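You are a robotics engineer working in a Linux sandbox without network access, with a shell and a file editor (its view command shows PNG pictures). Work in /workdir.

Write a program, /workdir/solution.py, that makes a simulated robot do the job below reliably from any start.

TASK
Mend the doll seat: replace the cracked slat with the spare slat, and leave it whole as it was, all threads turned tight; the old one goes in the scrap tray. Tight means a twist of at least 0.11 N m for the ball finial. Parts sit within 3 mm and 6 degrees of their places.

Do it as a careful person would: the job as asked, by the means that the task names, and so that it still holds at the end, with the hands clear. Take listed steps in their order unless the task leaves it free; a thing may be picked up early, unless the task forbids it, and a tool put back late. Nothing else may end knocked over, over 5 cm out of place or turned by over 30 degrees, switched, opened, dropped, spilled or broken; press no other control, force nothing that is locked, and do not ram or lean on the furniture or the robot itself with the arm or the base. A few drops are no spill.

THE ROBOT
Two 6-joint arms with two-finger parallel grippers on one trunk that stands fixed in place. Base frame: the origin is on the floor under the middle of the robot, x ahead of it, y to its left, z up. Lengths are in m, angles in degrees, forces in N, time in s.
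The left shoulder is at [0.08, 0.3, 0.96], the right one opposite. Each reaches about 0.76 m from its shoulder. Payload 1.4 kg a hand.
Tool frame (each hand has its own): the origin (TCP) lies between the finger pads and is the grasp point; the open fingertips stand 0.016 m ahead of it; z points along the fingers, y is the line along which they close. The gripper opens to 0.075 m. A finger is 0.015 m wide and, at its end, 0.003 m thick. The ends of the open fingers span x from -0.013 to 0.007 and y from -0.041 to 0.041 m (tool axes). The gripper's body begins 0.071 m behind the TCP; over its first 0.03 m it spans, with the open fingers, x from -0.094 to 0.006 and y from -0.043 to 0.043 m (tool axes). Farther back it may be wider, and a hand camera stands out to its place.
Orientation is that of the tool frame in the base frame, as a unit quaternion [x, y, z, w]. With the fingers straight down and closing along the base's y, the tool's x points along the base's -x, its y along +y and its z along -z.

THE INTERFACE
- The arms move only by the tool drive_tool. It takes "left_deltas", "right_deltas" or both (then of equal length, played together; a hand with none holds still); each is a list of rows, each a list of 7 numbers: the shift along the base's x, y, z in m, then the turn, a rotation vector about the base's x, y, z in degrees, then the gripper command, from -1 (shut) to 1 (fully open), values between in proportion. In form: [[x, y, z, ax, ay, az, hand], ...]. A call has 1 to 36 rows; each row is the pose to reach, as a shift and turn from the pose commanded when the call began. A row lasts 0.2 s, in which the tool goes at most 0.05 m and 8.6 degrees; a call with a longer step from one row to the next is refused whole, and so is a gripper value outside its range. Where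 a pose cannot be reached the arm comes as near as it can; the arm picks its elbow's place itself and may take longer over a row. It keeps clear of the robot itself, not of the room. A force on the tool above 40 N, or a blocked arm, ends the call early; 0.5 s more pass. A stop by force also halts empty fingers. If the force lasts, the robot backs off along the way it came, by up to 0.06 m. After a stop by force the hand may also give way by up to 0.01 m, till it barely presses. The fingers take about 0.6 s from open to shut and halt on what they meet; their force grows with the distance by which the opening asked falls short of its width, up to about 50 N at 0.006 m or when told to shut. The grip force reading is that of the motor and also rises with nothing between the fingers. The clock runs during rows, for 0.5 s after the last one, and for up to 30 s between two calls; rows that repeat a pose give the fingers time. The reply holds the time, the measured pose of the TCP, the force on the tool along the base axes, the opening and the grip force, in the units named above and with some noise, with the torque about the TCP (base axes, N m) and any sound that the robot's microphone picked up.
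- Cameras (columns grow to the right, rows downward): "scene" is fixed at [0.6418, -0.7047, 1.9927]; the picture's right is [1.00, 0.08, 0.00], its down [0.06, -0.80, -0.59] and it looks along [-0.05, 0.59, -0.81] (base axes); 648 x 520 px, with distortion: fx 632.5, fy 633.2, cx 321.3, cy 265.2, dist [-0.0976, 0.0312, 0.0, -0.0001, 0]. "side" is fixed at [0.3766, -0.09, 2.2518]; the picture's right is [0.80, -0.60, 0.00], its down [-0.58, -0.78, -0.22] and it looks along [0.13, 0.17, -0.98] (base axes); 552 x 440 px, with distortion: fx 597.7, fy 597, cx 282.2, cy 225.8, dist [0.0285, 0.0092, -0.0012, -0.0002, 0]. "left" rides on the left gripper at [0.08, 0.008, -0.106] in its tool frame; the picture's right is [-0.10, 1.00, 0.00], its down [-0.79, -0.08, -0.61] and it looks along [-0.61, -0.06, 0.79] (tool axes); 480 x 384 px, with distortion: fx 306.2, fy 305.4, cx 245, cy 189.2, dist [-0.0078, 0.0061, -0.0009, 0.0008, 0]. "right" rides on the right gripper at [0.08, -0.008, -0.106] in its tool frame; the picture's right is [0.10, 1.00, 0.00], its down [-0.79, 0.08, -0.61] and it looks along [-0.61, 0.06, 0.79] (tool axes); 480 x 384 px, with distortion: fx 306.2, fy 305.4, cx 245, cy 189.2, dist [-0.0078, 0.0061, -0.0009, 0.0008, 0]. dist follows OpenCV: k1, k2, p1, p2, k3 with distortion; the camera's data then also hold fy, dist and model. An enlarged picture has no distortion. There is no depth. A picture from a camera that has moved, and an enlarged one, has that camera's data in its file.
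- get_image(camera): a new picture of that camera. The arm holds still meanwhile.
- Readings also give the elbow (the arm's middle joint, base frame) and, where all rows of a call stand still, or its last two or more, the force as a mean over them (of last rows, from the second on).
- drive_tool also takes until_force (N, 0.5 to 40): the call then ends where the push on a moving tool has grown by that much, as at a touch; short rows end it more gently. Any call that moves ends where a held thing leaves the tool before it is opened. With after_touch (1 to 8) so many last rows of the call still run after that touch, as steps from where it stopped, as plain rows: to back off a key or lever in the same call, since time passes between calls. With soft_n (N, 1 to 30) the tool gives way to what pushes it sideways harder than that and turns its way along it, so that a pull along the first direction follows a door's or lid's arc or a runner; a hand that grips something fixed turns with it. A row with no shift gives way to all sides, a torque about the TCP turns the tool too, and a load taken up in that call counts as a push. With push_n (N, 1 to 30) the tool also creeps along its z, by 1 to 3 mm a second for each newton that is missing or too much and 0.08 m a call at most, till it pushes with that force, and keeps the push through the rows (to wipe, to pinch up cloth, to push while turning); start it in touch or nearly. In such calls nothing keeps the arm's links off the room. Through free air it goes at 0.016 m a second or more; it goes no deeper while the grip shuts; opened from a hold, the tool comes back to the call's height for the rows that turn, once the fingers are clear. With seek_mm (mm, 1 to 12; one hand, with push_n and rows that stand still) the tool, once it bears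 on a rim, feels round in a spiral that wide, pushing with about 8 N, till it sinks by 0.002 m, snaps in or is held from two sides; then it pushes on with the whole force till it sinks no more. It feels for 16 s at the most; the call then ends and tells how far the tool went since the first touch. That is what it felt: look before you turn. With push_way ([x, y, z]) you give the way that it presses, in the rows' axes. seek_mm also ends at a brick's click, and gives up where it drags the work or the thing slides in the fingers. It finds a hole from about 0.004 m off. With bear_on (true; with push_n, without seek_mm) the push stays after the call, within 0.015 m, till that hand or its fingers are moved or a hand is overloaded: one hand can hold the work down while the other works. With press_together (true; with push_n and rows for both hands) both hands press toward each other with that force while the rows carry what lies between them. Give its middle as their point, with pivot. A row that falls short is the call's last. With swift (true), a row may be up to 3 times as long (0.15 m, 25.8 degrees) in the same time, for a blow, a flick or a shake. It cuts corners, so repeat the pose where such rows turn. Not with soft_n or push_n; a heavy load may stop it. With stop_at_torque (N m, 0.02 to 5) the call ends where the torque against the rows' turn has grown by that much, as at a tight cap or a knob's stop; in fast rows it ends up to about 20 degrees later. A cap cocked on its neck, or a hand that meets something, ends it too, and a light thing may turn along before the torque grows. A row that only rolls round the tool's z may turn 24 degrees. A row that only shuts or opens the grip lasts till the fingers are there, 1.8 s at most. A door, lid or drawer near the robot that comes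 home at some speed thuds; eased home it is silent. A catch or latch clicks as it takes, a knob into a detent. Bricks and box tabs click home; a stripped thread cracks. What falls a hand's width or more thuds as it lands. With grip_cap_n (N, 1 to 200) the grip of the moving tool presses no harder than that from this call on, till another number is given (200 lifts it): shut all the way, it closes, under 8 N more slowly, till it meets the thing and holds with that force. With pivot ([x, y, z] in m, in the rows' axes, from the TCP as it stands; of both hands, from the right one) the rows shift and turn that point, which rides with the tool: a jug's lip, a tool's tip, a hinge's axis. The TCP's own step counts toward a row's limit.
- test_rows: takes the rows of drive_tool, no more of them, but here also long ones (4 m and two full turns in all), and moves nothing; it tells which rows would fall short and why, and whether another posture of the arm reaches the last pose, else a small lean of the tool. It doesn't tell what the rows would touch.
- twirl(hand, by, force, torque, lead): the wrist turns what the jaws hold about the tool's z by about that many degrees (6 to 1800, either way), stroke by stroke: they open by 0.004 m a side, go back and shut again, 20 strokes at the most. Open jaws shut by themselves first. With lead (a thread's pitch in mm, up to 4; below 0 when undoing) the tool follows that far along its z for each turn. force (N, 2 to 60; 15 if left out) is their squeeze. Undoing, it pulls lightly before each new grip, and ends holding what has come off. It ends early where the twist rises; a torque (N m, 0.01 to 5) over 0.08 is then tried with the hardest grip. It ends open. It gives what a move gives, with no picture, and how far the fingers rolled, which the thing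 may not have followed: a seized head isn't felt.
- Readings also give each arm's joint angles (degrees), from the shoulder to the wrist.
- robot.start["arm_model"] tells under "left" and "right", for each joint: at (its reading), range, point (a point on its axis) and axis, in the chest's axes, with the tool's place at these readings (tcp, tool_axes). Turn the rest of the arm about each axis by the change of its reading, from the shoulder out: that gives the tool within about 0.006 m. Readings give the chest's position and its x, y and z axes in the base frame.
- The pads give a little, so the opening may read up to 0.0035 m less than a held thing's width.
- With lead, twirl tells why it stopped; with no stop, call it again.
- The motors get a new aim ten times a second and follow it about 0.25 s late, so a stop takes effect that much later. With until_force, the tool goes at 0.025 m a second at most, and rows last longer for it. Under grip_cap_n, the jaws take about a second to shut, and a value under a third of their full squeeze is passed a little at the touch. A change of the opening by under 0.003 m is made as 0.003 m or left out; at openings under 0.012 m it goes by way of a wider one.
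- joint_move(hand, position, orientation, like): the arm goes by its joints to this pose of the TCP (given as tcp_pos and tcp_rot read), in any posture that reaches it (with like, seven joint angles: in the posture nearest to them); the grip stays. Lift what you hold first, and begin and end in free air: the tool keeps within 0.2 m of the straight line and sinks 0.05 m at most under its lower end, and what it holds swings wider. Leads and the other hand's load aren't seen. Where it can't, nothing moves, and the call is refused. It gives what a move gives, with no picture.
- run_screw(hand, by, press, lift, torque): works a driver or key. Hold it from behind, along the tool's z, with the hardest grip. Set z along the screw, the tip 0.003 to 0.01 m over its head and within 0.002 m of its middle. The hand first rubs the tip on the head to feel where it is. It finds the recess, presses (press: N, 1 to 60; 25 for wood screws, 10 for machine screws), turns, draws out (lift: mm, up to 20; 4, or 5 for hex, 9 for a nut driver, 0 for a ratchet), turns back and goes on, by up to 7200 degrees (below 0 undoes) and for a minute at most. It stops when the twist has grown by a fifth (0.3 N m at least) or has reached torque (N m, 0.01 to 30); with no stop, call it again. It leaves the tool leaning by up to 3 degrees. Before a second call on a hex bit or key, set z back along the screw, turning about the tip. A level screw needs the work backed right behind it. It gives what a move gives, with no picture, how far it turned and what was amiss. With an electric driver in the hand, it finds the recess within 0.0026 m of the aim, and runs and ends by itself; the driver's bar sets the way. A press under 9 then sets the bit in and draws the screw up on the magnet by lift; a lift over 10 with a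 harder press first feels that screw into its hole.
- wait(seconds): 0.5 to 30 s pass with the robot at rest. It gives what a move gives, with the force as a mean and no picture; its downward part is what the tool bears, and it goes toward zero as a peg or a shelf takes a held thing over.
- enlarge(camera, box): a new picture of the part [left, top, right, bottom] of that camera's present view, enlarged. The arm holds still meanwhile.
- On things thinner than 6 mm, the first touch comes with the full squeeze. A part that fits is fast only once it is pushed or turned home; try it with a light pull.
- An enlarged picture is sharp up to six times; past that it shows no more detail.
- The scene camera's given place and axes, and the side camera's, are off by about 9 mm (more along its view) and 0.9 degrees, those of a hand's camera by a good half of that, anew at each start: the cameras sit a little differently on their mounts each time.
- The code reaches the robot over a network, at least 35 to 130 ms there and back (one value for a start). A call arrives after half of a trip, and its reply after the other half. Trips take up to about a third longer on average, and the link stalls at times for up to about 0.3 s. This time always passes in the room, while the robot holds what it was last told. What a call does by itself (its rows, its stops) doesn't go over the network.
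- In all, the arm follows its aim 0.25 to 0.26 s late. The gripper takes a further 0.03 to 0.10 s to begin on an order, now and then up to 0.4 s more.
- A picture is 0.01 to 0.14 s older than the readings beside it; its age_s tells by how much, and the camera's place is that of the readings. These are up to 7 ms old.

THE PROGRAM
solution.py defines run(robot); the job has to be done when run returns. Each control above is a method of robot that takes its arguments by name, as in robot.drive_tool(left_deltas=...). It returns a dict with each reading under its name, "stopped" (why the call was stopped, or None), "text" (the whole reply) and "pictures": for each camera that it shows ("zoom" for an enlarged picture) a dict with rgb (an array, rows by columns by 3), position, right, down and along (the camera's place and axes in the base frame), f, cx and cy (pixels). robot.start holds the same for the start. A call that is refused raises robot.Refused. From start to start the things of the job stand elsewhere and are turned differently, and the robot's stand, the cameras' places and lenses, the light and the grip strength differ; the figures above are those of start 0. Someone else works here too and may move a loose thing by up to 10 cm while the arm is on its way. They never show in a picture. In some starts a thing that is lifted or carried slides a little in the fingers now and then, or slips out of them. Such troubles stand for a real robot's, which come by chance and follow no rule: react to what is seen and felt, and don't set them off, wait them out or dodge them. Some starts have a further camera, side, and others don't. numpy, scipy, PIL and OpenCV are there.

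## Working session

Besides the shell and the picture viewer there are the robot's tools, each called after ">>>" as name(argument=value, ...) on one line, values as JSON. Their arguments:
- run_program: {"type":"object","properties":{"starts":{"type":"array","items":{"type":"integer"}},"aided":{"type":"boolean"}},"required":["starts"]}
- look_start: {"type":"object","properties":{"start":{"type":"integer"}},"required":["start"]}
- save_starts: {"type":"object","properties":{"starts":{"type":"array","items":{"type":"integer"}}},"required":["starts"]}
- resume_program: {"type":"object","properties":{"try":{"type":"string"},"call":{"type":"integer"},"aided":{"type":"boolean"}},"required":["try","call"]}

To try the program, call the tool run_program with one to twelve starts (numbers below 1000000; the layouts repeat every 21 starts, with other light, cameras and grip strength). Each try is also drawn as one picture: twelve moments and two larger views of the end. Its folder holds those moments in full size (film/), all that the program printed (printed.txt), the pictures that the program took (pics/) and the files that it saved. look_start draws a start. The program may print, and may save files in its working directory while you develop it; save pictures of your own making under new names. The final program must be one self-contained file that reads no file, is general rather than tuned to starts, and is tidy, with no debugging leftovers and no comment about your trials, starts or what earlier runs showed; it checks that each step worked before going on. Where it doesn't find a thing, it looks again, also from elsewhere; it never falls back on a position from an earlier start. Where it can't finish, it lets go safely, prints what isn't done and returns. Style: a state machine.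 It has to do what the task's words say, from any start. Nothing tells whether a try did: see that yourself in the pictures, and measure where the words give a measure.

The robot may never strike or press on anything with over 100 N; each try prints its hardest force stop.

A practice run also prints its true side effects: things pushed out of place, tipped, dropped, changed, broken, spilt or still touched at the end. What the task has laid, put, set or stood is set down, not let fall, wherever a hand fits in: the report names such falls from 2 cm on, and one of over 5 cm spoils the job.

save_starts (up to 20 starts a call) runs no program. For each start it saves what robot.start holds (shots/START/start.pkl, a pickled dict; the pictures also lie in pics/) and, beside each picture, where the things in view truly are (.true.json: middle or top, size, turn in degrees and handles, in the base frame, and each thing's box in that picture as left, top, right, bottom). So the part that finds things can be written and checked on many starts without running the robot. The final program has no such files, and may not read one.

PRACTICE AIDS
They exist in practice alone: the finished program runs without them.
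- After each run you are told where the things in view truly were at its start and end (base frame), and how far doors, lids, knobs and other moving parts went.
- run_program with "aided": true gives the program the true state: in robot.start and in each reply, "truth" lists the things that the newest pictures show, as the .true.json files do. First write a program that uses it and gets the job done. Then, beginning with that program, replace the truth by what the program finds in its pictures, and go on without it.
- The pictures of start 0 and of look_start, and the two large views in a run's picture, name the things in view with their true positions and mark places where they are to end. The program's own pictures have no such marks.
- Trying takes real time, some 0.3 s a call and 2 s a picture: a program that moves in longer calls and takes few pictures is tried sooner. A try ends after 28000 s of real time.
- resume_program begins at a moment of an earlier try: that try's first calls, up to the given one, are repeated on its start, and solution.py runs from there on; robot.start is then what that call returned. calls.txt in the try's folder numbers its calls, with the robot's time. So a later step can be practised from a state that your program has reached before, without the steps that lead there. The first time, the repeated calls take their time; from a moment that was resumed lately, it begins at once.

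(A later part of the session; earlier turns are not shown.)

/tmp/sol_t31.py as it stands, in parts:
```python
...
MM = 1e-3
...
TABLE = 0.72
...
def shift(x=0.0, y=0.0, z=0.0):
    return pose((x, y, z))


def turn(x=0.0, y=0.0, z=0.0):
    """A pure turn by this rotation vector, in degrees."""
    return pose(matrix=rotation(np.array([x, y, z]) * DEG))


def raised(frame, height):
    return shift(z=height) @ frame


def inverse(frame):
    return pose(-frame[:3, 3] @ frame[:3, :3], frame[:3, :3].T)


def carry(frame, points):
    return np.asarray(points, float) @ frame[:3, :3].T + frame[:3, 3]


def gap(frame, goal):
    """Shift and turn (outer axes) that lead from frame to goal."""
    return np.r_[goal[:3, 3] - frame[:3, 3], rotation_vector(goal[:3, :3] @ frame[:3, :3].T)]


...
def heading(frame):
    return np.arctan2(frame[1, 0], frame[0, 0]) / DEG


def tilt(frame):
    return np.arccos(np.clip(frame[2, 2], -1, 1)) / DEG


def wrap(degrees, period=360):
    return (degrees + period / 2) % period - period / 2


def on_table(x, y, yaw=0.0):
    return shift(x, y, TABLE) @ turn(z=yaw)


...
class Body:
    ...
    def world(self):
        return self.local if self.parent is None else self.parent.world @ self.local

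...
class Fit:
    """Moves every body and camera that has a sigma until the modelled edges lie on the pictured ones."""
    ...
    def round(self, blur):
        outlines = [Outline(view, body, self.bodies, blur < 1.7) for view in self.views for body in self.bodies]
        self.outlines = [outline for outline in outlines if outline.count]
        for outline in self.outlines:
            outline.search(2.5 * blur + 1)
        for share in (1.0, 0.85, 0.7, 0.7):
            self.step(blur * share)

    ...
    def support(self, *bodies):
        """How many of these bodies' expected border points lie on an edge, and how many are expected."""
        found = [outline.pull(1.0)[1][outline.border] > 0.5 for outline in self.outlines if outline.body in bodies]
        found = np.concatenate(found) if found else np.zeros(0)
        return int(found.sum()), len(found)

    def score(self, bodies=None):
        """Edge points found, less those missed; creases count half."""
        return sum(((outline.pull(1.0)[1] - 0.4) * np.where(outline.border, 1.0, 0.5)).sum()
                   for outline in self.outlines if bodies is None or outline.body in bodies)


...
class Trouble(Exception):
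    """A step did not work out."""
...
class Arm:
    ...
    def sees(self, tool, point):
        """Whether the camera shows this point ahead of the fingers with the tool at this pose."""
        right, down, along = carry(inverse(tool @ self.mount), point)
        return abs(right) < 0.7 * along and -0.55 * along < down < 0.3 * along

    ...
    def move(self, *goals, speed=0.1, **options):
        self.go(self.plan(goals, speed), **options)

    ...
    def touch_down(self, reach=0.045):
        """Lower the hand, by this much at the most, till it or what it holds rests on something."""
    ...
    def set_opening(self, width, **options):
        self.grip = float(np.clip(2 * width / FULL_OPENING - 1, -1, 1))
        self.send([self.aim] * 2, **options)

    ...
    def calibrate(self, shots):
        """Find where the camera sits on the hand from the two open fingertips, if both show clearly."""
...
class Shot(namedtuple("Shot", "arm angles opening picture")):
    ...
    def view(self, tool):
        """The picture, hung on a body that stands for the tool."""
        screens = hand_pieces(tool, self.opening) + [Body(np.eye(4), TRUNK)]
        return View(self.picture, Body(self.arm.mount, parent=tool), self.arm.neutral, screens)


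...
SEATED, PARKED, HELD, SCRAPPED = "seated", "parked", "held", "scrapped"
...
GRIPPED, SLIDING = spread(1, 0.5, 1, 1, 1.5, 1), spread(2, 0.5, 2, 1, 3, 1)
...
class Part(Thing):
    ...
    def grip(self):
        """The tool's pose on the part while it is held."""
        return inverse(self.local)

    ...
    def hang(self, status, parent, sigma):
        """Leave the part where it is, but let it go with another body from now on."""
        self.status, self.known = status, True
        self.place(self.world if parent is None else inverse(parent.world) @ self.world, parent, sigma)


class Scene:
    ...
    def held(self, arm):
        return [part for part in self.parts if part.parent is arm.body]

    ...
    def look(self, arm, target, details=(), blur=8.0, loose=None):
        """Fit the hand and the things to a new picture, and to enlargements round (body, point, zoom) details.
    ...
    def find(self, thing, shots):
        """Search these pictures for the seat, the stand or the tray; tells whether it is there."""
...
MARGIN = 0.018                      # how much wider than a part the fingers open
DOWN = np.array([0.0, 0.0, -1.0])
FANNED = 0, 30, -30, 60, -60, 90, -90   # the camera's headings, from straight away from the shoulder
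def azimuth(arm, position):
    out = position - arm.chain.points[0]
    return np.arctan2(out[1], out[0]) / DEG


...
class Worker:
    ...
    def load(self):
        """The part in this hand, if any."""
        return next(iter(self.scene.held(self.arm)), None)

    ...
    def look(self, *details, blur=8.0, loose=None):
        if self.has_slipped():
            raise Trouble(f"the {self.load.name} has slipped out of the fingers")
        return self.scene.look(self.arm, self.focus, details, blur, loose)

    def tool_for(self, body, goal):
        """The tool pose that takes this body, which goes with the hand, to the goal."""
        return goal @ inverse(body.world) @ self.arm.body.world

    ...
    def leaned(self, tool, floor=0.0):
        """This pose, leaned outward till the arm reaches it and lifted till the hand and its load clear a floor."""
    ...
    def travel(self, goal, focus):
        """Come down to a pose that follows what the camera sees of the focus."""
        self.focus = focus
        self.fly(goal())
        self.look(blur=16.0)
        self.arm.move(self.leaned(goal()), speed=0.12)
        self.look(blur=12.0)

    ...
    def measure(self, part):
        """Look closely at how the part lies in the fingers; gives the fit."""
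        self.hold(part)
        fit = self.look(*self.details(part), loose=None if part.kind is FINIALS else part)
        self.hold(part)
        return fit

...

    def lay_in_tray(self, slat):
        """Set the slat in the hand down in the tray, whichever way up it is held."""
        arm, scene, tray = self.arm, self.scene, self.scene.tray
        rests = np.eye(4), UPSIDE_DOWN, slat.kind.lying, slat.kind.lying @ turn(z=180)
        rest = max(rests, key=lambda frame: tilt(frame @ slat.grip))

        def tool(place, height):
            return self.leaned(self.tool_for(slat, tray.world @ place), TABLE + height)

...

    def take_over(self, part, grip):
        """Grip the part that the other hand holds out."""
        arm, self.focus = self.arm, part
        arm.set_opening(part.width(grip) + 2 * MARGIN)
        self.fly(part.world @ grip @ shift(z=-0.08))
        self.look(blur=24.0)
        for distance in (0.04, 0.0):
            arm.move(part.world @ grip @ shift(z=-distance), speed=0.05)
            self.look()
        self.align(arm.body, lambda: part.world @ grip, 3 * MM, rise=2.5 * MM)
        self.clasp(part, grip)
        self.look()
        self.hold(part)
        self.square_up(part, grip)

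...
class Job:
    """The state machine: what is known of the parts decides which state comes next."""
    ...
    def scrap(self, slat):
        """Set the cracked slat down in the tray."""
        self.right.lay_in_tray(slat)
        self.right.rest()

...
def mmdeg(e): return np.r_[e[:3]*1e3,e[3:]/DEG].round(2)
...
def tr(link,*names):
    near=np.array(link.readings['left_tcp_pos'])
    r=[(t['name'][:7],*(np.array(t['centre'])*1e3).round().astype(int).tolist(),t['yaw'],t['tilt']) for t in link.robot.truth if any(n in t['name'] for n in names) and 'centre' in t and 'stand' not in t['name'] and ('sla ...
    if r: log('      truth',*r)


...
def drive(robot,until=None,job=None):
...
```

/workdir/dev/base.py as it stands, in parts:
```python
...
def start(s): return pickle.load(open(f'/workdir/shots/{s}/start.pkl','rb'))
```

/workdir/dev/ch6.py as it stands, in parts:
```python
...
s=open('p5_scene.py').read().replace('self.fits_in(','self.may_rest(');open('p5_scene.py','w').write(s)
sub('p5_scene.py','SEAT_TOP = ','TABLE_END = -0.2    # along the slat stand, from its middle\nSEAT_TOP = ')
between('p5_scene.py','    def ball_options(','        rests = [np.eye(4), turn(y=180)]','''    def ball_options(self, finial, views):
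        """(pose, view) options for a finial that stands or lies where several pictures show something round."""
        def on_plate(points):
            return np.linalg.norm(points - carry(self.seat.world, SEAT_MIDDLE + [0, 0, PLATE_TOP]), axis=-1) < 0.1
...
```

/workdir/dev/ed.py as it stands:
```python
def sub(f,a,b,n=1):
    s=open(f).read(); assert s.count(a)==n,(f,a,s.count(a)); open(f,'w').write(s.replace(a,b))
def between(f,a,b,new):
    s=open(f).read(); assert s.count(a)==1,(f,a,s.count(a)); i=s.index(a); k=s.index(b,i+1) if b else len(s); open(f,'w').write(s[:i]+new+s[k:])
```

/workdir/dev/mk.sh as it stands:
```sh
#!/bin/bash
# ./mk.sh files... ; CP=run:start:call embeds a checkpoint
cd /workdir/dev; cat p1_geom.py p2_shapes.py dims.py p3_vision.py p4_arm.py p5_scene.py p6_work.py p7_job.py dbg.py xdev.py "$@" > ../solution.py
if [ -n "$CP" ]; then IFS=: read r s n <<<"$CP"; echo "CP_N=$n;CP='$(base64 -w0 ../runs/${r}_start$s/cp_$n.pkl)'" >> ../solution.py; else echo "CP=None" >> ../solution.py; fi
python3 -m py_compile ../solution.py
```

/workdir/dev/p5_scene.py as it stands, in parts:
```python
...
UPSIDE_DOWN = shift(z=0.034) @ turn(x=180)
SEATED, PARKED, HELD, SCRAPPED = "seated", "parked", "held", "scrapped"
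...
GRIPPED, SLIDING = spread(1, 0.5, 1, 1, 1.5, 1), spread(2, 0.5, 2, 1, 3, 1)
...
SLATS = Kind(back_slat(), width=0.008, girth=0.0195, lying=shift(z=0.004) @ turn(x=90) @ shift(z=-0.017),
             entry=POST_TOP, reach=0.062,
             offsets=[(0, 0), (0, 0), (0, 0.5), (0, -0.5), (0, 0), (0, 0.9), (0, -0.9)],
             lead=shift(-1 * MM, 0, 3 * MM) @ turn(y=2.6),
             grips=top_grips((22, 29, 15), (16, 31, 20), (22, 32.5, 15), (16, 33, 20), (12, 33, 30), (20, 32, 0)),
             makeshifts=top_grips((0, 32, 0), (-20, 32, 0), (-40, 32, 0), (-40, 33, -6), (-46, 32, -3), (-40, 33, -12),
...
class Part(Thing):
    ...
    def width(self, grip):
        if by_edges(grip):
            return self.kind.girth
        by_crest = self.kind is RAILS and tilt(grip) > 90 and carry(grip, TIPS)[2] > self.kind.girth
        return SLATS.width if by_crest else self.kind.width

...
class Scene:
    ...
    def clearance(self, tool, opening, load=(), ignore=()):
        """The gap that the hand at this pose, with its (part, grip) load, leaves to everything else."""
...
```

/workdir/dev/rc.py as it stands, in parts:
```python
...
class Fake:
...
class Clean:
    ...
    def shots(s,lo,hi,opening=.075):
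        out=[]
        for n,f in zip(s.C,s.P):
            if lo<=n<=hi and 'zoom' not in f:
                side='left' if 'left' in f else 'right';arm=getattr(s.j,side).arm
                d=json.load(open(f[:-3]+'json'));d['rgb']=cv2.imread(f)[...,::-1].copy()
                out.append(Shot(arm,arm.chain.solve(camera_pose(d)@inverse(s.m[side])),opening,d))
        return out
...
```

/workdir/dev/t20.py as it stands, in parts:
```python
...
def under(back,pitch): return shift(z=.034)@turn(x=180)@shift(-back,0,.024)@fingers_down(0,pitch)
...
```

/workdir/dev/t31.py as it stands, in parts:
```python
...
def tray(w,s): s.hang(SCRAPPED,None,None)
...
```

View /workdir/v/a.png

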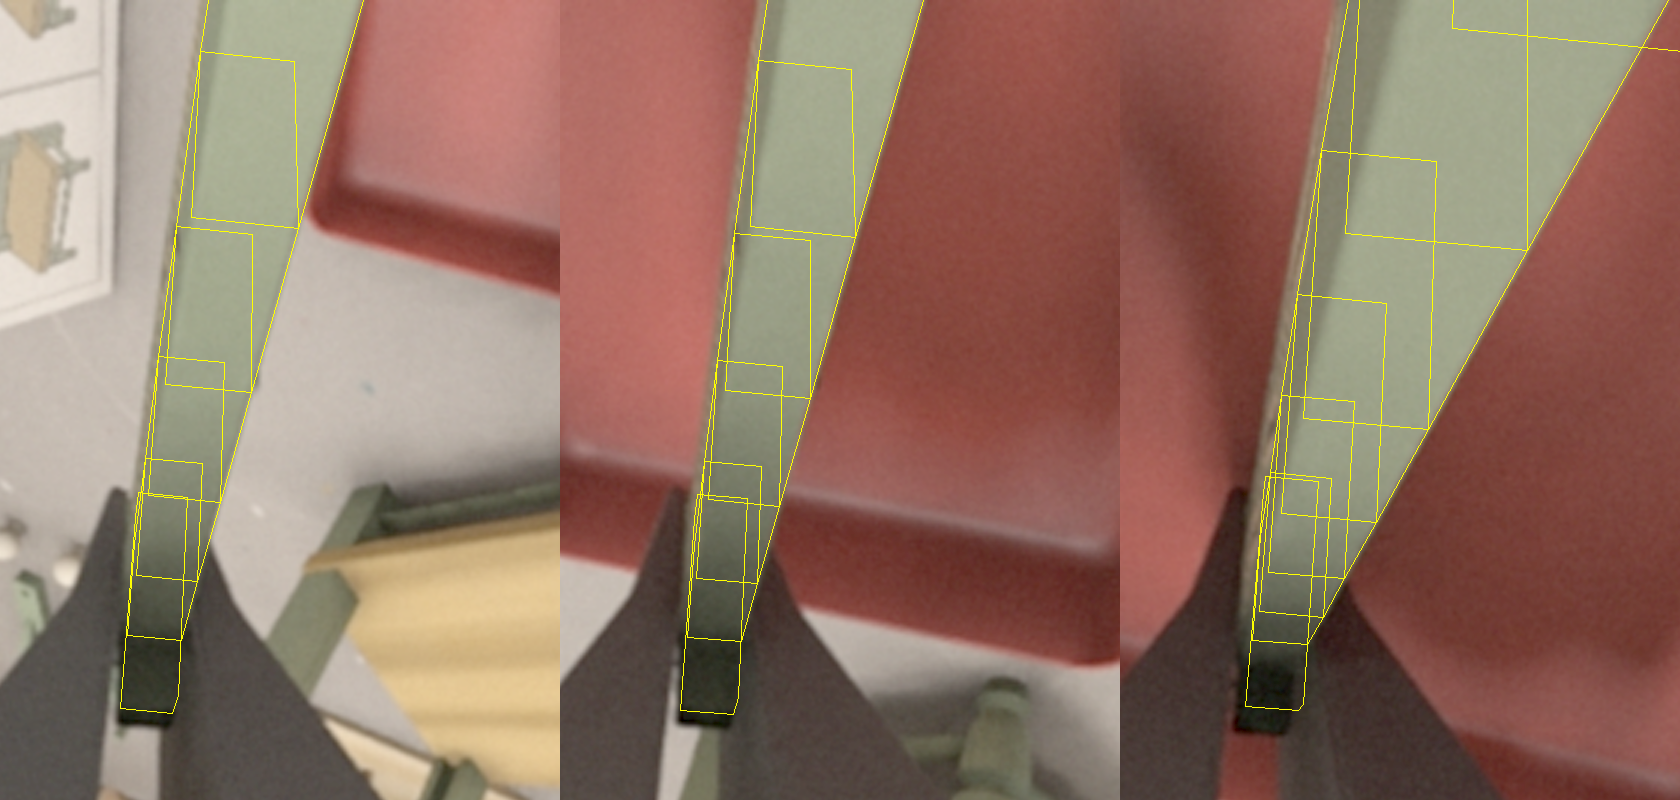

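```bash
cd /workdir/dev; nproc; ls ../shots | tr '\n' ' '; sed -n 76,93p p5_scene.py; grep -n "^def clearance" -A22 p2_shapes.py
cat > t72.py <<'E'
exec(open('/workdir/dev/rc.py').read())
import time
def trays():
    for n in range(21):
        f=f'/workdir/shots/{n}/pics/000_scene.true.json'
        if not os.path.exists(f): continue
        d=json.load(open(f));d=d if isinstance(d,list) else d['things']
        T={t['name']:t for t in d}
        if 'scrap tray' in T and 'top rail' in T: yield n,T
for n,T in trays():
    j=Job(Fake(n));sc=j.scene;w=j.right;arm=w.arm;tray=sc.tray
    t=T['scrap tray'];tray.place(on_table(*t['centre'][:2],t['yaw']));tray.known=True
    slat=sc.slats[0];row=[]
    for g in (SLATS.under[1],SLATS.under[3]):
        slat.status=HELD;slat.place(inverse(g),arm.body,SLIDING)
        rests = np.eye(4), UPSIDE_DOWN, slat.kind.lying, slat.kind.lying @ turn(z=180)
        rest = max(rests, key=lambda frame: tilt(frame @ slat.grip))
        def tool(place, height): return w.leaned(w.tool_for(slat, tray.world @ place), TABLE + height)
        out = turn(z=azimuth(arm, tray.world[:3, 3]) - heading(tray.world))
        R=[]
        for back,side,yaw in product((0, 0.02), (-0.015, 0, 0.015), (-105, -90, -75, -30, 0, 30, 75, 90, 105, 150, 180, 210)):
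            place=out @ shift(-back, side) @ turn(z=yaw) @ rest
            try:
                tl=tool(place,.016);op=slat.width(slat.grip)+MARGIN
                sp=sc.clearance(tl,op,[(slat,slat.grip)]);iv=arm.sees(tool(place, 0.05), tray.world[:3, 3])
                sp2=sc.clearance(tl,op,[(slat,shift(x)@slat.grip) for x in (-.022,.022)])
                hd=sc.clearance(tl,op,ignore=[slat])
            except Trouble: continue
            E=carry(inverse(tray.world)@tl@slat.local,[[-.0655,0,.017],[.0655,0,.017]])
            m=np.minimum(.097-abs(E[:,0]),.072-abs(E[:,1]));pen=0.008*iv-0.1*np.linalg.norm(place[:2,3])
            R.append((min(sp,.012)+pen,min(sp2,.012)+pen,f'{back*1e3:.0f},{side*1e3:.0f},{yaw} v{int(iv)} h{hd*1e3:.0f} e{m[0]*1e3:.0f}/{m[1]*1e3:.0f} dz{(E[1,2]-E[0,2])*1e3:.0f}'))
        row.append(max(R,key=lambda r:r[0])[2]+' -> '+max(R,key=lambda r:r[1])[2])
    print(n,t['centre'][:2],round(wrap(heading(out))),' | '.join(row))
E
time python3 t72.py
```

```text
2
0 1 10 101 102 103 105 109 11 113 12 13 14 15 16 17 18 19 2 20 21 22 23 24 25 26 27 28 29 3 30 31 32 33 34 35 36 37 38 39 4 5 6 7 8 9 93 95     edges: list = ()


SLATS = Kind(back_slat(), width=0.008, girth=0.0195, lying=shift(z=0.004) @ turn(x=90) @ shift(z=-0.017),
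             entry=POST_TOP, reach=0.062,
             offsets=[(0, 0), (0, 0), (0, 0.5), (0, -0.5), (0, 0), (0, 0.9), (0, -0.9)],
             lead=shift(-1 * MM, 0, 3 * MM) @ turn(y=2.6),
             grips=top_grips((22, 29, 15), (16, 31, 20), (22, 32.5, 15), (16, 33, 20), (12, 33, 30), (20, 32, 0)),
             makeshifts=top_grips((0, 32, 0), (-20, 32, 0), (-40, 32, 0), (-40, 33, -6), (-46, 32, -3), (-40, 33, -12),
                                  (-45, 33, -24), (-45, 33, -36)) + leaning_grips(14, (20, 42, -35)),
             under=under_grips((35, 10, 20), (45, 10, 0), (-35, 10, 20)), edges=edge_grips(-0.5, 18.3, (-32, 38)))
RAILS = Kind(top_rail(), width=0.022, girth=0.014, lying=shift(z=0.011) @ turn(x=90) @ shift(z=-0.0165),
             entry=STUD_TOP, reach=0.072,
             offsets=[(0, 0), (-1, 0), (1, 0), (0, 0.8), (0, -0.8), (0, 0), (-2, 0), (2, 0)], lead=np.eye(4),
             grips=top_grips((35, 19.5, 10), (35, 19.5, 20), (30, 19.5, 30)),
             makeshifts=leaning_grips(20, (10, -10)) + top_grips((55, 19.5, 0), (-35, 19.5, 0), (-55, 19.5, -15)),
             under=under_grips((40, 0, 10), (50, 0, 0), (-40, 0, 20)), edges=edge_grips(4, 7, (-64, 58)))
FINIALS = Kind(ball_finial(), width=0.0238, girth=0.031, lying=shift(z=BALL_RADIUS) @ turn(y=77) @ shift(*-BALL),
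Still running in the background as job /tmp/bash_jobs.1000/2b5d40003a63 (pid 10991).
```

>>> save_starts(starts=[103,105,111,112,114,115,116,117,118,119,120])

```text
shots/103: start.pkl, pics/000_scene.true.json, pics/000_right.true.json, pics/000_left.true.json, pics/000_side.true.json
shots/105: start.pkl, pics/000_scene.true.json, pics/000_right.true.json, pics/000_left.true.json, pics/000_side.true.json
shots/111: start.pkl, pics/000_scene.true.json, pics/000_right.true.json, pics/000_left.true.json, pics/000_side.true.json
shots/112: start.pkl, pics/000_scene.true.json, pics/000_right.true.json, pics/000_left.true.json, pics/000_side.true.json
shots/114: start.pkl, pics/000_scene.true.json, pics/000_right.true.json, pics/000_left.true.json, pics/000_side.true.json
shots/115: start.pkl, pics/000_scene.true.json, pics/000_right.true.json, pics/000_left.true.json, pics/000_side.true.json
shots/116: start.pkl, pics/000_scene.true.json, pics/000_right.true.json, pics/000_left.true.json, pics/000_side.true.json
shots/117: start.pkl, pics/000_scene.true.json, pics/000_right.true.json, pics/000_left.true.json, pics/000_side.true.json
shots/118: start.pkl, pics/000_scene.true.json, pics/000_right.true.json, pics/000_left.true.json, pics/000_side.true.json
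shots/119: start.pkl, pics/000_scene.true.json, pics/000_right.true.json, pics/000_left.true.json, pics/000_side.true.json
shots/120: start.pkl, pics/000_scene.true.json, pics/000_right.true.json, pics/000_left.true.json, pics/000_side.true.json
```

```bash
tail -22 /tmp/bash_jobs.1000/2b5d40003a63/stdout; cat /tmp/bash_jobs.1000/2b5d40003a63/stderr; cd /workdir/dev; grep -n "^def clearance" -A22 p*.py | cut -d- -f3- | head -30
```

```text
             under=under_grips((40, 0, 10), (50, 0, 0), (-40, 0, 20)), edges=edge_grips(4, 7, (-64, 58)))
FINIALS = Kind(ball_finial(), width=0.0238, girth=0.031, lying=shift(z=BALL_RADIUS) @ turn(y=77) @ shift(*-BALL),
0 [0.683, -0.094] 59 0,0,-90 v1 h14 e36/39 dz-3 -> 0,0,-90 v1 h14 e36/39 dz-3 | 0,0,-90 v1 h13 e35/38 dz-5 -> 0,0,-90 v1 h13 e35/38 dz-5
1 [0.652, -0.16] 60 0,0,-75 v1 h16 e35/33 dz8 -> 0,0,-75 v1 h16 e35/33 dz8 | 0,0,-90 v1 h17 e37/39 dz-3 -> 0,0,90 v1 h13 e39/37 dz-3
2 [0.688, -0.031] 61 0,0,-90 v1 h12 e37/37 dz-4 -> 0,0,-90 v1 h12 e37/37 dz-4 | 0,-15,-90 v1 h13 e44/24 dz-4 -> 0,0,-90 v1 h9 e36/37 dz-6
3 [0.737, -0.176] 76 0,0,-90 v1 h12 e34/32 dz-4 -> 0,0,75 v1 h11 e38/39 dz17 | 0,0,90 v1 h13 e32/35 dz-6 -> 0,0,-90 v1 h9 e34/32 dz-6
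4 [0.636, -0.122] 73 0,0,-75 v1 h16 e32/31 dz8 -> 0,0,-75 v1 h16 e32/31 dz8 | 0,0,90 v1 h18 e34/35 dz-3 -> 0,0,75 v1 h12 e39/36 dz6
5 [0.601, -0.091] 55 0,-15,-90 v1 h16 e42/27 dz-1 -> 20,-15,-75 v1 h17 e37/25 dz5 | 0,0,-75 v1 h18 e36/35 dz4 -> 0,0,90 v1 h14 e36/33 dz-3
6 [0.676, -0.037] 100 0,0,-75 v1 h14 e36/38 dz16 -> 0,0,-75 v1 h14 e36/38 dz16 | 0,0,-90 v1 h15 e32/34 dz-5 -> 0,0,-75 v1 h10 e37/38 dz13
7 [0.646, -0.096] 103 0,0,-75 v1 h16 e38/40 dz10 -> 0,0,-75 v1 h16 e38/40 dz10 | 0,0,-90 v1 h17 e32/34 dz-4 -> 0,0,-75 v1 h14 e39/40 dz8
8 [0.601, -0.12] 68 0,-15,-90 v1 h17 e50/22 dz-1 -> 0,-15,-105 v1 h21 e38/29 dz-6 | 0,0,-75 v1 h18 e32/32 dz3 -> 0,0,90 v1 h18 e35/37 dz-2
9 [0.622, -0.154] 76 0,0,-75 v1 h17 e32/31 dz5 -> 0,0,-75 v1 h17 e32/31 dz5 | 0,0,-90 v1 h18 e34/33 dz-3 -> 0,0,75 v1 h15 e40/39 dz4
10 [0.671, -0.062] 58 0,0,-90 v1 h14 e35/39 dz-3 -> 0,0,-90 v1 h14 e35/39 dz-3 | 0,0,-90 v1 h13 e34/39 dz-5 -> 0,0,-90 v1 h13 e34/39 dz-5
11 [0.664, -0.035] 31 0,0,-75 v1 h14 e24/26 dz15 -> 0,0,-75 v1 h14 e24/26 dz15 | 0,0,-75 v1 h13 e24/27 dz12 -> 0,15,-30 v1 h10 e28/38 dz21
13 [0.632, -0.151] 55 0,0,-75 v1 h16 e37/35 dz7 -> 0,0,-75 v1 h16 e37/35 dz7 | 0,0,-90 v1 h18 e32/36 dz-3 -> 0,0,-90 v1 h18 e32/36 dz-3
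14 [0.691, -0.104] 40 0,0,-75 v1 h14 e31/35 dz15 -> 0,0,-75 v1 h14 e31/35 dz15 | 0,0,-75 v1 h13 e32/35 dz12 -> 0,0,-75 v1 h13 e32/35 dz12
15 [0.76, -0.163] 56 0,0,-75 v1 h12 e39/36 dz21 -> 0,0,-75 v1 h12 e39/36 dz21 | 0,-15,-105 v1 h25 e28/31 dz-33 -> 0,0,-90 v1 h5 e31/39 dz-6
16 [0.709, -0.148] 90 0,0,-75 v1 h14 e34/34 dz15 -> 0,0,75 v1 h14 e33/34 dz15 | 0,0,-75 v1 h14 e34/34 dz13 -> 0,0,75 v1 h14 e33/34 dz13
17 [0.654, 0.015] 95 0,0,-75 v1 h14 e35/35 dz16 -> 0,0,-75 v1 h14 e35/35 dz16 | 0,0,-90 v1 h14 e31/33 dz-6 -> 0,0,-75 v1 h11 e35/36 dz13
18 [0.585, -0.113] 75 0,-15,-105 v1 h20 e42/26 dz-4 -> 0,15,75 v1 h18 e44/26 dz3 | 0,0,-75 v1 h19 e32/31 dz1 -> 0,0,75 v1 h18 e39/39 dz1
19 [0.61, -0.006] 74 0,0,-75 v1 h15 e32/31 dz11 -> 0,0,-90 v1 h15 e35/33 dz-3 | 0,0,-90 v1 h16 e35/33 dz-4 -> 0,0,75 v1 h12 e40/37 dz8
20 [0.704, -0.069] 46 0,0,-90 v1 h12 e23/30 dz-4 -> 0,0,-75 v1 h13 e36/40 dz17 | 0,0,-90 v1 h12 e23/31 dz-6 -> 0,0,-75 v1 h6 e36/40 dz15

real	10m49.159s
user	10m48.785s
sys	0m0.060s
p3_vision.py:23:def clearance(movers, obstacles, least=0.04):
    """The narrowest gap between two sets of bodies, if it is under least."""
    for mover in movers:
        for obstacle in obstacles:
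            there = inverse(obstacle.world) @ mover.world
            back = inverse(there)
            for one in mover.shape:
                centre = carry(there, one.centre)
                for other in obstacle.shape:
                    if other.distance(centre) < one.radius + least:
                        least = min(least, other.distance(carry(there, one.rim)).min(),
                                    one.distance(carry(back, other.rim)).min())
    return least


def ramp(values, low, high):
    return np.clip((values - low) / (high - low), 0, 1)


def chroma(rgb):
    logs = np.log(rgb + 8)
    return np.stack([logs[..., 1] - logs[..., 0], logs[..., 1] - logs[..., 2]], -1)
```

```bash
cd /workdir/dev; sed -n 30,90p xdev.py | cut -c1-220; cat ed.py; cat fin.py; ls -t e*.py | head -5; cat $(ls -t e[0-9]*.py | head -1) | cut -c1-200
```

```text
            if drop: r=dict(r,stopped='the held thing left the tool (injected)')
            e=PROF.setdefault(k,[0,0]);e[0]+=1;e[1]=round(e[1]+time.time()-t,1)
            NOW[0]=r.get('time_s',NOW[0])
            if k=='get_image': pickle.dump((s.n,{q:v for q,v in r.items() if q not in('pictures','text')}),open('reads.pkl','ab'))
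            if k=='get_image': s.truth=r.get('truth',[]);s.seen+=[t for t in s.truth if 'centre' in t]
            for key in r:
                if key not in KEYS and r[key] is not None and not key.startswith(('left_','right_')) and not any(w in key for w in('joints allow','taken','every row','times;')): log('   REPLY',s.n,key,str(r[key])[:200])
            return r
        return f
KEYS={'time_s','pictures','text','truth','chest position','chest axes'}
def checkpoint(job,tag=''):
    N=_names();rb=job.link.robot
    class P(pickle.Pickler):
        def persistent_id(s,o): return 'robot' if o is rb else N.get(id(o))
    job.link.readings={k:v for k,v in job.link.readings.items() if k!='pictures'}
    with open(f'cp_{rb.n}.pkl','wb') as f: P(f).dump(job)
    log(f'## cp {rb.n} {tag} t={job.link.readings["time_s"]}')
def restore(robot):
    rb=Wrap(robot,CP_N)
    class U(pickle.Unpickler):
        def persistent_load(s,k): return rb if k=='robot' else globals()[k]
    j=U(io.BytesIO(base64.b64decode(CP))).load();return patch(j)
def patch(j):
    s=j.scene
    for a in s.arms: a.__dict__.setdefault('usual',(a.error,a.offset))
    for t in (s.seat,s.stand,s.tray,*s.parts):
        if not hasattr(t,'stray'): t.last_seen,t.stray=t.world[:2,3],(0.2 if j.seat_place is not None else np.inf)
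    for p in s.parts:
        p.__dict__.setdefault('unsure',False);p.shape=p.kind.shape
    return j
def dumpviews(arm,shots):
    checkpoint(JOB[0],'views');pickle.dump(([(s.arm.side,s.angles,s.opening,dict(s.picture)) for s in shots],arm.link.robot.truth),open(f'views_{arm.link.robot.n}.pkl','wb'))
def tr(link,*names):
    near=np.array(link.readings['left_tcp_pos'])
    r=[(t['name'][:7],*(np.array(t['centre'])*1e3).round().astype(int).tolist(),t['yaw'],t['tilt']) for t in link.robot.truth if any(n in t['name'] for n in names) and 'centre' in t and 'stand' not in t['name'] and ('sla
    if r: log('      truth',*r)


JOB=[None];STEP=['',0];DROPS=[];UNTIL=None
def inject(a):
    j=JOB[0]
    if not j or not DROPS: return False
    for w in (j.left,j.right):
        rows=a.get(w.arm.side+'_deltas')
        if rows and w.load and len(rows)>=4 and np.linalg.norm(rows[-1][:3])>.01 and rows[0][6]<-.99:
            STEP[1]+=1
            for d in DROPS:
                if d[0] in STEP[0] and d[1]==STEP[1]:
                    DROPS.remove(d);k=min(max(1,int(len(rows)*d[2])),28);op=2*(w.arm.opening+.012)/.075-1
                    a[w.arm.side+'_deltas']=rows[:k]+[rows[k-1][:6]+[op]]*4+[rows[k-1][:6]+[-1.0]]*3
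                    log('DROP',d,w.load.name,(w.arm.tool[:3,3]*1e3).round(),(np.array(rows[k-1][:3])*1e3).round());return True
    return False
def dumpshots(job,shots):
    rb=job.link.robot;T={}
    for t in rb.seen: T[(t['name'],*np.round(np.array(t['centre'])*200))]=t
    checkpoint(job,'shots')
    pickle.dump(([(s.arm.side,s.angles,s.opening,dict(s.picture)) for s in shots],list(T.values())),open(f'shots_{rb.n}.pkl','wb'))
    if job.seat_place is not None: log('      truth',*[(t['name'][:7],*(np.array(t['centre'])*1e3).round().astype(int).tolist(),t['yaw'],t['tilt']) for t in T.values() if t['centre'][2]<.8 and t['tilt']>5])
def stop_here(job,step):
    tag=step[0].__name__+' '+' '.join(getattr(a,'name','') for a in step[1:])
    if UNTIL and UNTIL in tag: return True
def sub(f,a,b,n=1):
    s=open(f).read(); assert s.count(a)==n,(f,a,s.count(a)); open(f,'w').write(s.replace(a,b))
def between(f,a,b,new):
    s=open(f).read(); assert s.count(a)==1,(f,a,s.count(a)); i=s.index(a); k=s.index(b,i+1) if b else len(s); open(f,'w').write(s[:i]+new+s[k:])
import re,py_compile
src=''.join(open(f'/workdir/dev/{n}.py').read() for n in 'p1_geom p2_shapes dims p3_vision p4_arm p5_scene p6_work p7_job'.split())
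lines=[l for l in src.split('\n') if not l.rstrip().endswith('# dev') and '#DIMS' not in l]
out=re.sub(r'\n{4,}','\n\n\n','\n'.join(l.rstrip() for l in lines)).rstrip()+'\n'
open('/workdir/dev/final.py','w').write(out);py_compile.compile('/workdir/dev/final.py',doraise=True)
L=out.split('\n');print(len(L),'lines');print([ (i+1,len(l)) for i,l in enumerate(L) if len(l)>120])
e33.py
e32.py
e31.py
e30.py
e36.py
def forced(j,part,lean,k=0):
    w=j.left;out=(part.world[:3,3]-w.arm.chain.points[0])*[1,1,0]
    G=[g for g in part.kind.makeshifts if abs(abs(g[2,1])-np.sin(lean*DEG))<.02 and (part.world[:3,1]*g[1,2])@out>0 and w.lifts(part,g,part.world)]
    log('FORCED',part.name,lean,len(G))
    if G:
        w.take(part,G[k]);log('GRIP',mmdeg(gap(G[k],part.grip)),w.arm.opening);w.lift();log('GRIP',mmdeg(gap(G[k],part.grip)),w.arm.opening,w.home_for(part) is None);tr(w.arm.link,part.name[-4:])
        j.park(part)
def run(robot):
    j=drive(robot,'remove top slat');sc=j.scene
    forced(j,sc.rail,25);forced(j,sc.rail,12,-1)
    j.remove(sc.slats[2]);j.park(sc.slats[2])
    forced(j,sc.slats[2],25);forced(j,sc.slats[2],12,-1)
```

```bash
cd /workdir/dev; sed -n 90,110p xdev.py | cut -c1-200; python3 - <<'E'
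from ed import *
between('p6_work.py','    def lay_in_tray(self, slat):','    def take_over(', '''    def over_tray(self, slat, place, height):
        """The tool pose that holds the slat so high over this place in the tray."""
        return self.leaned(self.tool_for(slat, self.scene.tray.world @ place), TABLE + height)

    def tray_place(self, slat):
        """The roomiest pose in the tray for the slat in the hand, whichever way up it is held."""
        arm, scene, tray = self.arm, self.scene, self.scene.tray
        rests = np.eye(4), UPSIDE_DOWN, slat.kind.lying, slat.kind.lying @ turn(z=180)
        rest = max(rests, key=lambda frame: tilt(frame @ slat.grip))
        load = [(slat, shift(way) @ slat.grip) for way in (-OVERHANG, OVERHANG)]
        floor = carry(tray.world, [[x, 0, 0] for x in (-0.03, 0, 0.03)])

        def room(place):
            try:
                low, high = (self.over_tray(slat, place, height) for height in (0.016, 0.05))
            except Trouble:
                return -1.0
            space = scene.clearance(low, slat.width(slat.grip) + MARGIN, load)
            in_view, slope = any(arm.sees(high, point) for point in floor), abs((low @ slat.local)[2, 0])
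            return min(space, 0.012) + 0.008 * in_view - 0.03 * slope - 0.1 * np.linalg.norm(place[:2, 3])

        out = turn(z=azimuth(arm, tray.world[:3, 3]) - heading(tray.world))
        spots = product((0, 0.02), (-0.015, 0, 0.015), (-105, -90, -75, -30, 0, 30, 75, 90, 105, 150, 180, 210))
        return max((out @ shift(-back, side) @ turn(z=yaw) @ rest for back, side, yaw in spots), key=room)

    def caught(self, slat, place, gripped):
        """Whether the tray's rim keeps the slat off this place: all of it, or an end that it has pushed up."""
        ends = [[way * slat.kind.reach, 0, 0.017] for way in (-1, 1)]
        frames = slat.world, self.arm.body.world @ gripped, self.scene.tray.world @ place
        heights, as_gripped, due = (carry(frame, ends)[:, 2] for frame in frames)
        note("ends", ((heights - due) / MM).round(), ((heights - as_gripped) / MM).round())  # dev
        high = heights > due + 0.027
        return high.all() or (high & (heights > as_gripped + 0.009)).any()

    def lay_in_tray(self, slat, choice):
        """Set the slat in the hand down in the tray; on a new attempt, a little way along its length."""
        arm, tray = self.arm, self.scene.tray
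        place = self.tray_place(slat) @ shift(np.sign(slat.grip[0, 3]) * (0, 0.015, -0.015)[choice % 3])
        place = spoil(place, slat, choice); note("tray place", (place[:2, 3] / MM).round(), round(heading(place)), mmdeg(gap(SLATS.under[1], slat.grip)))  # dev
        self.travel(lambda: self.over_tray(slat, place, 0.05), tray)
        self.measure(slat)
        gripped = slat.local
        arm.move(self.over_tray(slat, place, 0.012), speed=0.04)
        arm.touch_down()
        self.measure(slat)
        tr(arm.link, "crack", "tray")  # dev
        x, y, _ = carry(inverse(tray.world) @ slat.world, [0, 0, 0.017])
        note("in tray", round(x / MM), round(y / MM))  # dev
        if abs(x) > 0.06 or abs(y) > 0.05 or self.caught(slat, place, gripped):
            raise Trouble(f"the {slat.name} is not down in the tray")
        arm.set_opening(arm.opening + MARGIN + 4 * MM)
        slat.hang(SCRAPPED, None, None)
        arm.move(arm.tool @ shift(z=-0.015), self.leaned(raised(arm.tool @ shift(z=-0.03), 0.05)), speed=0.05)

''')
sub('p6_work.py','DOWN = np.array','OVERHANG = 0.022                    # how much farther a slat that is seen from one end may reach than it seems to\nDOWN = np.array')
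sub('p7_job.py','self.right.lay_in_tray(slat)','self.right.lay_in_tray(slat, self.attempt)')
open('xdev.py','a').write('''
SPOIL=[0]
def spoil(place,slat,choice): return place@shift(-np.sign(slat.grip[0,3])*SPOIL[0]*(choice==0))
''')
E
cat > e37.py <<'E'
def run(robot):
    if abs(robot.start['left_tcp_pos'][0]-X113)>1e-6: SPOIL[0]=0.04
    drive(robot,'fetch spare')
E
python3 - <<'E'
import pickle
x=pickle.load(open('/workdir/shots/113/start.pkl','rb'))['left_tcp_pos'][0]
open('/workdir/dev/e37.py','a').write(f'X113={x}\n')
E
./mk.sh e37.py; cp ../solution.py /tmp/sol_t31.py; python3 fin.py; python3 lint.py
cat > t73.py <<'E'
exec(open('/workdir/dev/rc.py').read())
def note(*a):
    if a[0]=='ends': print('   ',*a,flush=True)
for run in A:
    c=Clean(run);j=c.j;sc=j.scene;w=j.right;arm=w.arm
    S=[s for s in c.shots(0,38) if s.arm is arm];arm.calibrate(S);sc.find(sc.tray,S)
    Z={n:json.load(open(f[:-3]+'json'))['position'] for n,f in zip(c.C,c.P) if 'right' in f and n>100}
    R=list(Z);near=[n for n in R if np.linalg.norm(np.array(Z[n][:2])-sc.tray.world[:2,3])<.15];k=R.index(min(near,key=lambda n:Z[n][2]));calls=R[k-3:k+1]
    slat=sc.slats[0];w.focus=sc.tray;w.details=lambda p:[];w.has_slipped=lambda:False
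    for k,n in enumerate(calls):
        shot=c.shots(n,n,.006)[0]
        arm.shoot=lambda box=None:shot
        arm.joints=lambda:shot.angles
        arm.body.place(arm.tool)
        if k==0:
            slat.status=HELD;res=[]
            for i in (1,3,5):
                slat.place(inverse(SLATS.under[i]),arm.body,SLIDING);f=Fit([shot.view(arm.body)],[slat],8.0);res.append((f.score([slat]),i,slat.local))
            b=max(res,key=lambda r:r[0]);slat.place(b[2],arm.body,GRIPPED)
        fit=w.look(blur=(16,12)[k]) if k<2 else w.measure(slat)
        if k==2: gripped=slat.local;s0=fit.support(slat)
    print(run,calls[-1],b[1],s0,fit.support(slat),fit.support(sc.tray),w.caught(slat,UPSIDE_DOWN,gripped),flush=True)
E
(timeout 400 python3 t73.py 081_start{113,103,105,111,112,114} > /tmp/o1 2>&1 &); (timeout 400 python3 t73.py 081_start{115,116,117,118,119,120} > /tmp/o2 2>&1 &); sleep 60; cat /tmp/o1 /tmp/o2
```

```text
    if UNTIL and UNTIL in tag: return True
    JOB[0]=job;STEP[:]=tag,0;job.link.robot.seen=[];checkpoint(job,tag)
def drive(robot,until=None,job=None):
    global UNTIL
    UNTIL=until or UNTIL
    j=job or (restore(robot) if CP else Job(Wrap(robot)))
    try: j.run()
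    except Exception as e:
        log('EXC',traceback.format_exc()[-1500:]);print('EXC',repr(e)[:200])
        return None
    checkpoint(j,'end');log(PROF);return j
2712 lines
[]
unused globals []
unused attrs set()
unused locals guesses {'score'}
[]
    ends [  9. -26.] [  6. -34.]
081_start113 500 1 (39, 68) (0, 72) (104, 110) False
    ends [ 1. 12.] [-2.  9.]
081_start103 608 1 (40, 63) (35, 69) (93, 99) False
    ends [3. 4.] [-0.  2.]
081_start105 544 1 (34, 69) (32, 69) (89, 96) False
    ends [ 9. 17.] [0. 4.]
081_start111 544 1 (50, 81) (49, 68) (123, 124) False
    ends [1. 5.] [ 3. -3.]
081_start112 553 1 (48, 62) (43, 57) (76, 79) False
    ends [4. 7.] [0. 0.]
081_start114 490 1 (37, 37) (36, 36) (93, 98) False
    ends [20. 24.] [-0.  1.]
081_start115 619 1 (34, 75) (38, 72) (83, 87) False
    ends [-4. 17.] [-2. -0.]
081_start116 540 1 (46, 67) (48, 68) (62, 62) False
    ends [10.  8.] [ 1. -4.]
081_start117 591 1 (41, 69) (41, 66) (63, 65) False
    ends [1. 7.] [-1.  0.]
081_start118 564 1 (45, 59) (34, 57) (98, 100) False
    ends [-2. 10.] [-0. -0.]
081_start119 534 1 (37, 67) (34, 69) (69, 71) False
    ends [-1. 17.] [0. 1.]
081_start120 559 1 (66, 69) (61, 66) (67, 71) False
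```

```bash
cd /workdir/dev; python3 - <<'E'
from ed import *
between('p6_work.py','    def caught(self, slat','    def take_over(', '''    def lands(self, slat, place):
        """Lower the slat to this place in the tray; tells whether it got there without the rim pushing an end up."""
        arm, tray = self.arm, self.scene.tray
        seen, gripped = self.look().support(slat)[0], slat.local
        arm.move(self.over_tray(slat, place, 0.012), speed=0.04)
        arm.touch_down()
        still_seen = self.look(loose=slat).support(slat)[0]
        tabs = [[way * slat.kind.reach, 0, 0.017] for way in (-1, 1)]
        frames = inverse(tray.world) @ slat.world, inverse(tray.world) @ arm.body.world @ gripped, place
        ends, unturned, due = (carry(frame, tabs) for frame in frames)
        high, pushed_up = (ends - due)[:, 2] > 0.027, (ends - unturned)[:, 2] > 0.009
        inside = np.all(np.abs(ends.mean(0)[:2]) < (0.06, 0.05))
        note("ends", seen, still_seen, (ends / MM).round().tolist(), ((ends - unturned)[:, 2] / MM).round()); tr(arm.link, "crack", "tray")  # dev
        return inside and still_seen >= 0.3 * seen and not high.all() and not (high & pushed_up).any()

    def lay_in_tray(self, slat, choice):
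        """Set the slat in the hand down in the tray; on a new attempt, a little way along its length."""
        arm = self.arm
        place = self.tray_place(slat) @ shift(np.sign(slat.grip[0, 3]) * (0, 0.015, -0.015)[choice % 3])
        place = spoil(place, slat, choice); note("tray place", (place[:2, 3] / MM).round(), round(heading(place)), mmdeg(gap(SLATS.under[1], slat.grip)))  # dev
        self.travel(lambda: self.over_tray(slat, place, 0.05), self.scene.tray)
        self.measure(slat)
        if not self.lands(slat, place):
            raise Trouble(f"the {slat.name} is not down in the tray")
        arm.set_opening(arm.opening + MARGIN + 4 * MM)
        slat.hang(SCRAPPED, None, None)
        arm.move(arm.tool @ shift(z=-0.015), self.leaned(raised(arm.tool @ shift(z=-0.03), 0.05)), speed=0.05)

''')
E
./mk.sh e37.py; cp ../solution.py /tmp/sol_t31.py; python3 fin.py; python3 lint.py
```

```text
2713 lines
[]
unused globals []
unused attrs set()
unused locals guesses {'score'}
[]
```

>>> run_program(starts=[113,114], aided=true)

```text
start 113: the program ran to its end; ended at 967 s after 508 calls; force stops 0; side effects: none; picture: runs/084_start113/film.png
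truly, at the start (base frame, m): doll seat frame middle [0.371, 0.044, 0.815], turned -8.0 degrees; spare slat middle [0.217, 0.318, 0.746], turned -47.0 degrees; back slat middle [0.379, 0.103, 0.835], turned -8.0 degrees; back slat middle [0.379, 0.103, 0.869], turned -8.0 degrees; top rail middle [0.379, 0.103, 0.903], turned -8.0 degrees; ball finial middle [0.308, 0.113, 0.916], turned -8.0 degrees; ball finial middle [0.451, 0.092, 0.916], turned -8.0 degrees; cracked slat middle [0.379, 0.103, 0.801], turned -8.0 degrees; scrap top [0.601, -0.12, 0.724], turned -50.0 degrees; slat stand middle [0.239, 0.339, 0.73], turned -47.0 degrees; scrap tray middle [0.601, -0.12, 0.737], turned -50.0 degrees
truly, at the end (base frame, m): doll seat frame middle [0.374, 0.044, 0.815], turned -10.0 degrees; spare slat middle [0.217, 0.318, 0.746], turned -47.0 degrees; back slat middle [0.388, 0.42, 0.737], turned -48.0 degrees; back slat middle [0.415, 0.443, 0.737], turned -48.0 degrees; top rail middle [0.449, 0.477, 0.736], turned -48.0 degrees; ball finial middle [0.504, 0.336, 0.735], turned 54.0 degrees; ball finial middle [0.543, 0.375, 0.735], turned 48.0 degrees; cracked slat middle [0.599, -0.104, 0.741], turned -78.0 degrees; scrap top [0.599, -0.12, 0.724], turned -50.0 degrees; slat stand middle [0.239, 0.339, 0.73], turned -47.0 degrees; scrap tray middle [0.599, -0.12, 0.737], turned -50.0 degrees

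start 114: the program ran to its end; ended at 974 s after 515 calls; force stops 0; side effects: none; picture: runs/084_start114/film.png
truly, at the start (base frame, m): doll seat frame middle [0.404, 0.051, 0.815], turned -10.0 degrees; spare slat middle [0.196, 0.278, 0.746], turned -32.0 degrees; back slat middle [0.414, 0.109, 0.835], turned -10.0 degrees; back slat middle [0.414, 0.109, 0.869], turned -10.0 degrees; top rail middle [0.414, 0.109, 0.903], turned -10.0 degrees; ball finial middle [0.343, 0.121, 0.916], turned -10.0 degrees; ball finial middle [0.485, 0.096, 0.916], turned -10.0 degrees; cracked slat middle [0.414, 0.109, 0.801], turned -10.0 degrees; scrap top [0.622, -0.154, 0.724], turned -61.0 degrees; slat stand middle [0.212, 0.304, 0.73], turned -32.0 degrees; scrap tray middle [0.622, -0.154, 0.737], turned -61.0 degrees
truly, at the end (base frame, m): doll seat frame middle [0.408, 0.058, 0.815], turned -13.0 degrees; spare slat middle [0.196, 0.278, 0.746], turned -32.0 degrees; back slat middle [0.328, 0.42, 0.737], turned -32.0 degrees; back slat middle [0.354, 0.453, 0.737], turned -32.0 degrees; top rail middle [0.379, 0.492, 0.736], turned -33.0 degrees; ball finial middle [0.47, 0.37, 0.735], turned 48.0 degrees; ball finial middle [0.419, 0.544, 0.735], turned 62.0 degrees; cracked slat middle [0.636, -0.117, 0.728], turned -83.0 degrees; scrap top [0.623, -0.152, 0.724], turned -62.0 degrees; slat stand middle [0.212, 0.304, 0.73], turned -32.0 degrees; scrap tray middle [0.623, -0.152, 0.737], turned -62.0 degrees
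```

```bash
cd /workdir; for s in 113 114; do ls runs/084_start$s/*.txt; cat runs/084_start$s/printed.txt | tail -3; sed -n '/cp .* hand_over/,$p' runs/084_start$s/log.txt | grep -v "align\|sink" | cut -c1-190; done
```

```text
runs/084_start113/calls.txt
runs/084_start113/log.txt
runs/084_start113/printed.txt
## cp 444 hand_over cracked slat t=860.9
      look#449 [-0.  -0.3 -0.2 -1.   0.5 -1.2] seat [387. 100.] -10 cracke:192/199
      look#453 [-0.3  0.6  0.5 -1.2  0.2 -0.4] seat [387. 100.] -10 cracke:47/47
      look#455 [-0.3  0.2  0.8 -1.1  0.1 -0.4] seat [387. 100.] -10 cracke:30/30
      look#457 [-0.2  0.6  0.4 -1.1  0.3 -0.4] seat [387. 100.] -10 cracke:47/54
      look#459 [-0.   0.8  0.6 -1.5  0.4 -0.4] seat [387. 100.] -10 cracke:45/48
      look#461 [-0.1  0.7  0.2 -0.9  0.3 -0.4] seat [387. 100.] -10 cracke:40/48
      look#468 [-0.1  0.7  0.3 -1.1  0.3 -0.4] seat [387. 100.] -10 cracke:53/58
      look#470 [-0.2  0.6  0.2 -0.9  0.2 -0.4] seat [387. 100.] -10 cracke:58/66
      look#472 [-0.2  0.5  0.2 -0.8  0.2 -0.4] seat [387. 100.] -10 cracke:37/37
      look#474 [-0.2  0.5  0.2 -0.8  0.2 -0.4] seat [387. 100.] -10 cracke:60/67
      look#481 [-0.3  0.5  0.2 -0.8  0.1 -0.4] seat [387. 100.] -10 cracke:50/58
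      look#483 [-0.3  0.6  0.2 -0.9  0.1 -0.4] seat [387. 100.] -10 cracke:38/40
      look#490 [-0.3  0.6  0.2 -0.9  0.1 -0.4] seat [387. 100.] -10 cracke:238/266
## cp 490 scrap cracked slat t=917.1
917 tray place [0. 0.] 157 [  74.7     3.2    -0.11   -7.3     1.98 -178.17]
      look#493 [ 0.4  0.7 -1.  -1.1  0.9 -0.4] seat [387. 100.] -10 tray:24/27 cracke:60/75
      look#495 [ 0.3  0.3 -1.  -0.8  0.6 -0.5] seat [387. 100.] -10 tray:127/130 cracke:40/78
      look#498 [ 0.3  0.3 -1.  -0.7  0.4 -0.5] seat [387. 100.] -10 tray:204/229 cracke:142/275
      look#499 [ 0.2  0.3 -1.  -0.7  0.4 -0.4] seat [387. 100.] -10 tray:126/129 cracke:37/70
      look#504 [ 0.4  0.4 -0.9 -0.7  0.2 -0.5] seat [387. 100.] -10 tray:123/128 cracke:38/80
954 ends 37 38 [[59.0, -23.0, 25.0], [-55.0, 26.0, 19.0]] [ 7. -1.]
      truth ('cracked', 597, -104, 746, -78.0, 168) ('scrap t', 601, -120, 737, -50.0, 0)
## cp 508 end t=967.3
{'drive_tool': [292, 800.8], 'joint_move': [30, 19.4], 'get_image': [147, 83.7], 'enlarge': [29, 30.1], 'test_rows': [10, 7.8]}
runs/084_start114/calls.txt
runs/084_start114/log.txt
runs/084_start114/printed.txt
## cp 467 hand_over cracked slat t=887.5
      look#472 [-0.7 -0.1 -0.3 -0.6 -0.4 -0.8] seat [424. 114.] -12 cracke:182/186
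      look#476 [-0.2  0.   0.6  2.8  0.1 -2.6] seat [424. 114.] -12 cracke:46/46
      look#478 [-0.2 -0.2  0.6  3.   0.1 -2.6] seat [424. 114.] -12 cracke:52/52
      look#480 [-0.2 -0.2  0.5  3.1  0.1 -2.6] seat [424. 114.] -12 cracke:60/60
      look#487 [-0.1 -0.1  0.8  2.7  0.2 -2.6] seat [424. 114.] -12 cracke:34/34
      look#489 [-0.1 -0.2  0.8  2.7  0.2 -2.6] seat [424. 114.] -12 cracke:13/13
      look#496 [-0.1 -0.2  0.8  2.7  0.2 -2.6] seat [424. 114.] -12 cracke:229/236
## cp 496 scrap cracked slat t=926.5
926 tray place [-35.  20.] -30 [ 69.53   1.47  -1.17  -4.94  -4.46 179.37]
      look#499 [ 0.4  0.2  0.6  2.8  0.6 -2.8] seat [424. 114.] -12 tray:72/73 cracke:68/71
      look#501 [ 0.1  0.5  0.4  1.9 -0.2 -2.8] seat [424. 114.] -12 tray:120/122 cracke:66/67
      look#504 [ 0.1  0.7  0.6  2.1 -0.1 -2.8] seat [424. 114.] -12 tray:286/292 cracke:134/216
      look#505 [ 0.1  0.6  0.4  1.9 -0.2 -2.7] seat [424. 114.] -12 tray:118/121 cracke:51/53
      look#511 [ 0.3  0.7  0.2  1.5 -0.3 -2.8] seat [424. 114.] -12 tray:130/131 cracke:40/71
961 ends 51 40 [[-84.0, 68.0, 39.0], [21.0, 5.0, 20.0]] [ 6. -1.]
      truth ('cracked', 637, -103, 756, -90.0, 158) ('scrap t', 623, -152, 737, -62.0, 0)
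## cp 515 end t=974.1
{'drive_tool': [305, 843.0], 'joint_move': [30, 19.2], 'get_image': [143, 80.8], 'enlarge': [27, 31.5], 'test_rows': [10, 7.7]}
```

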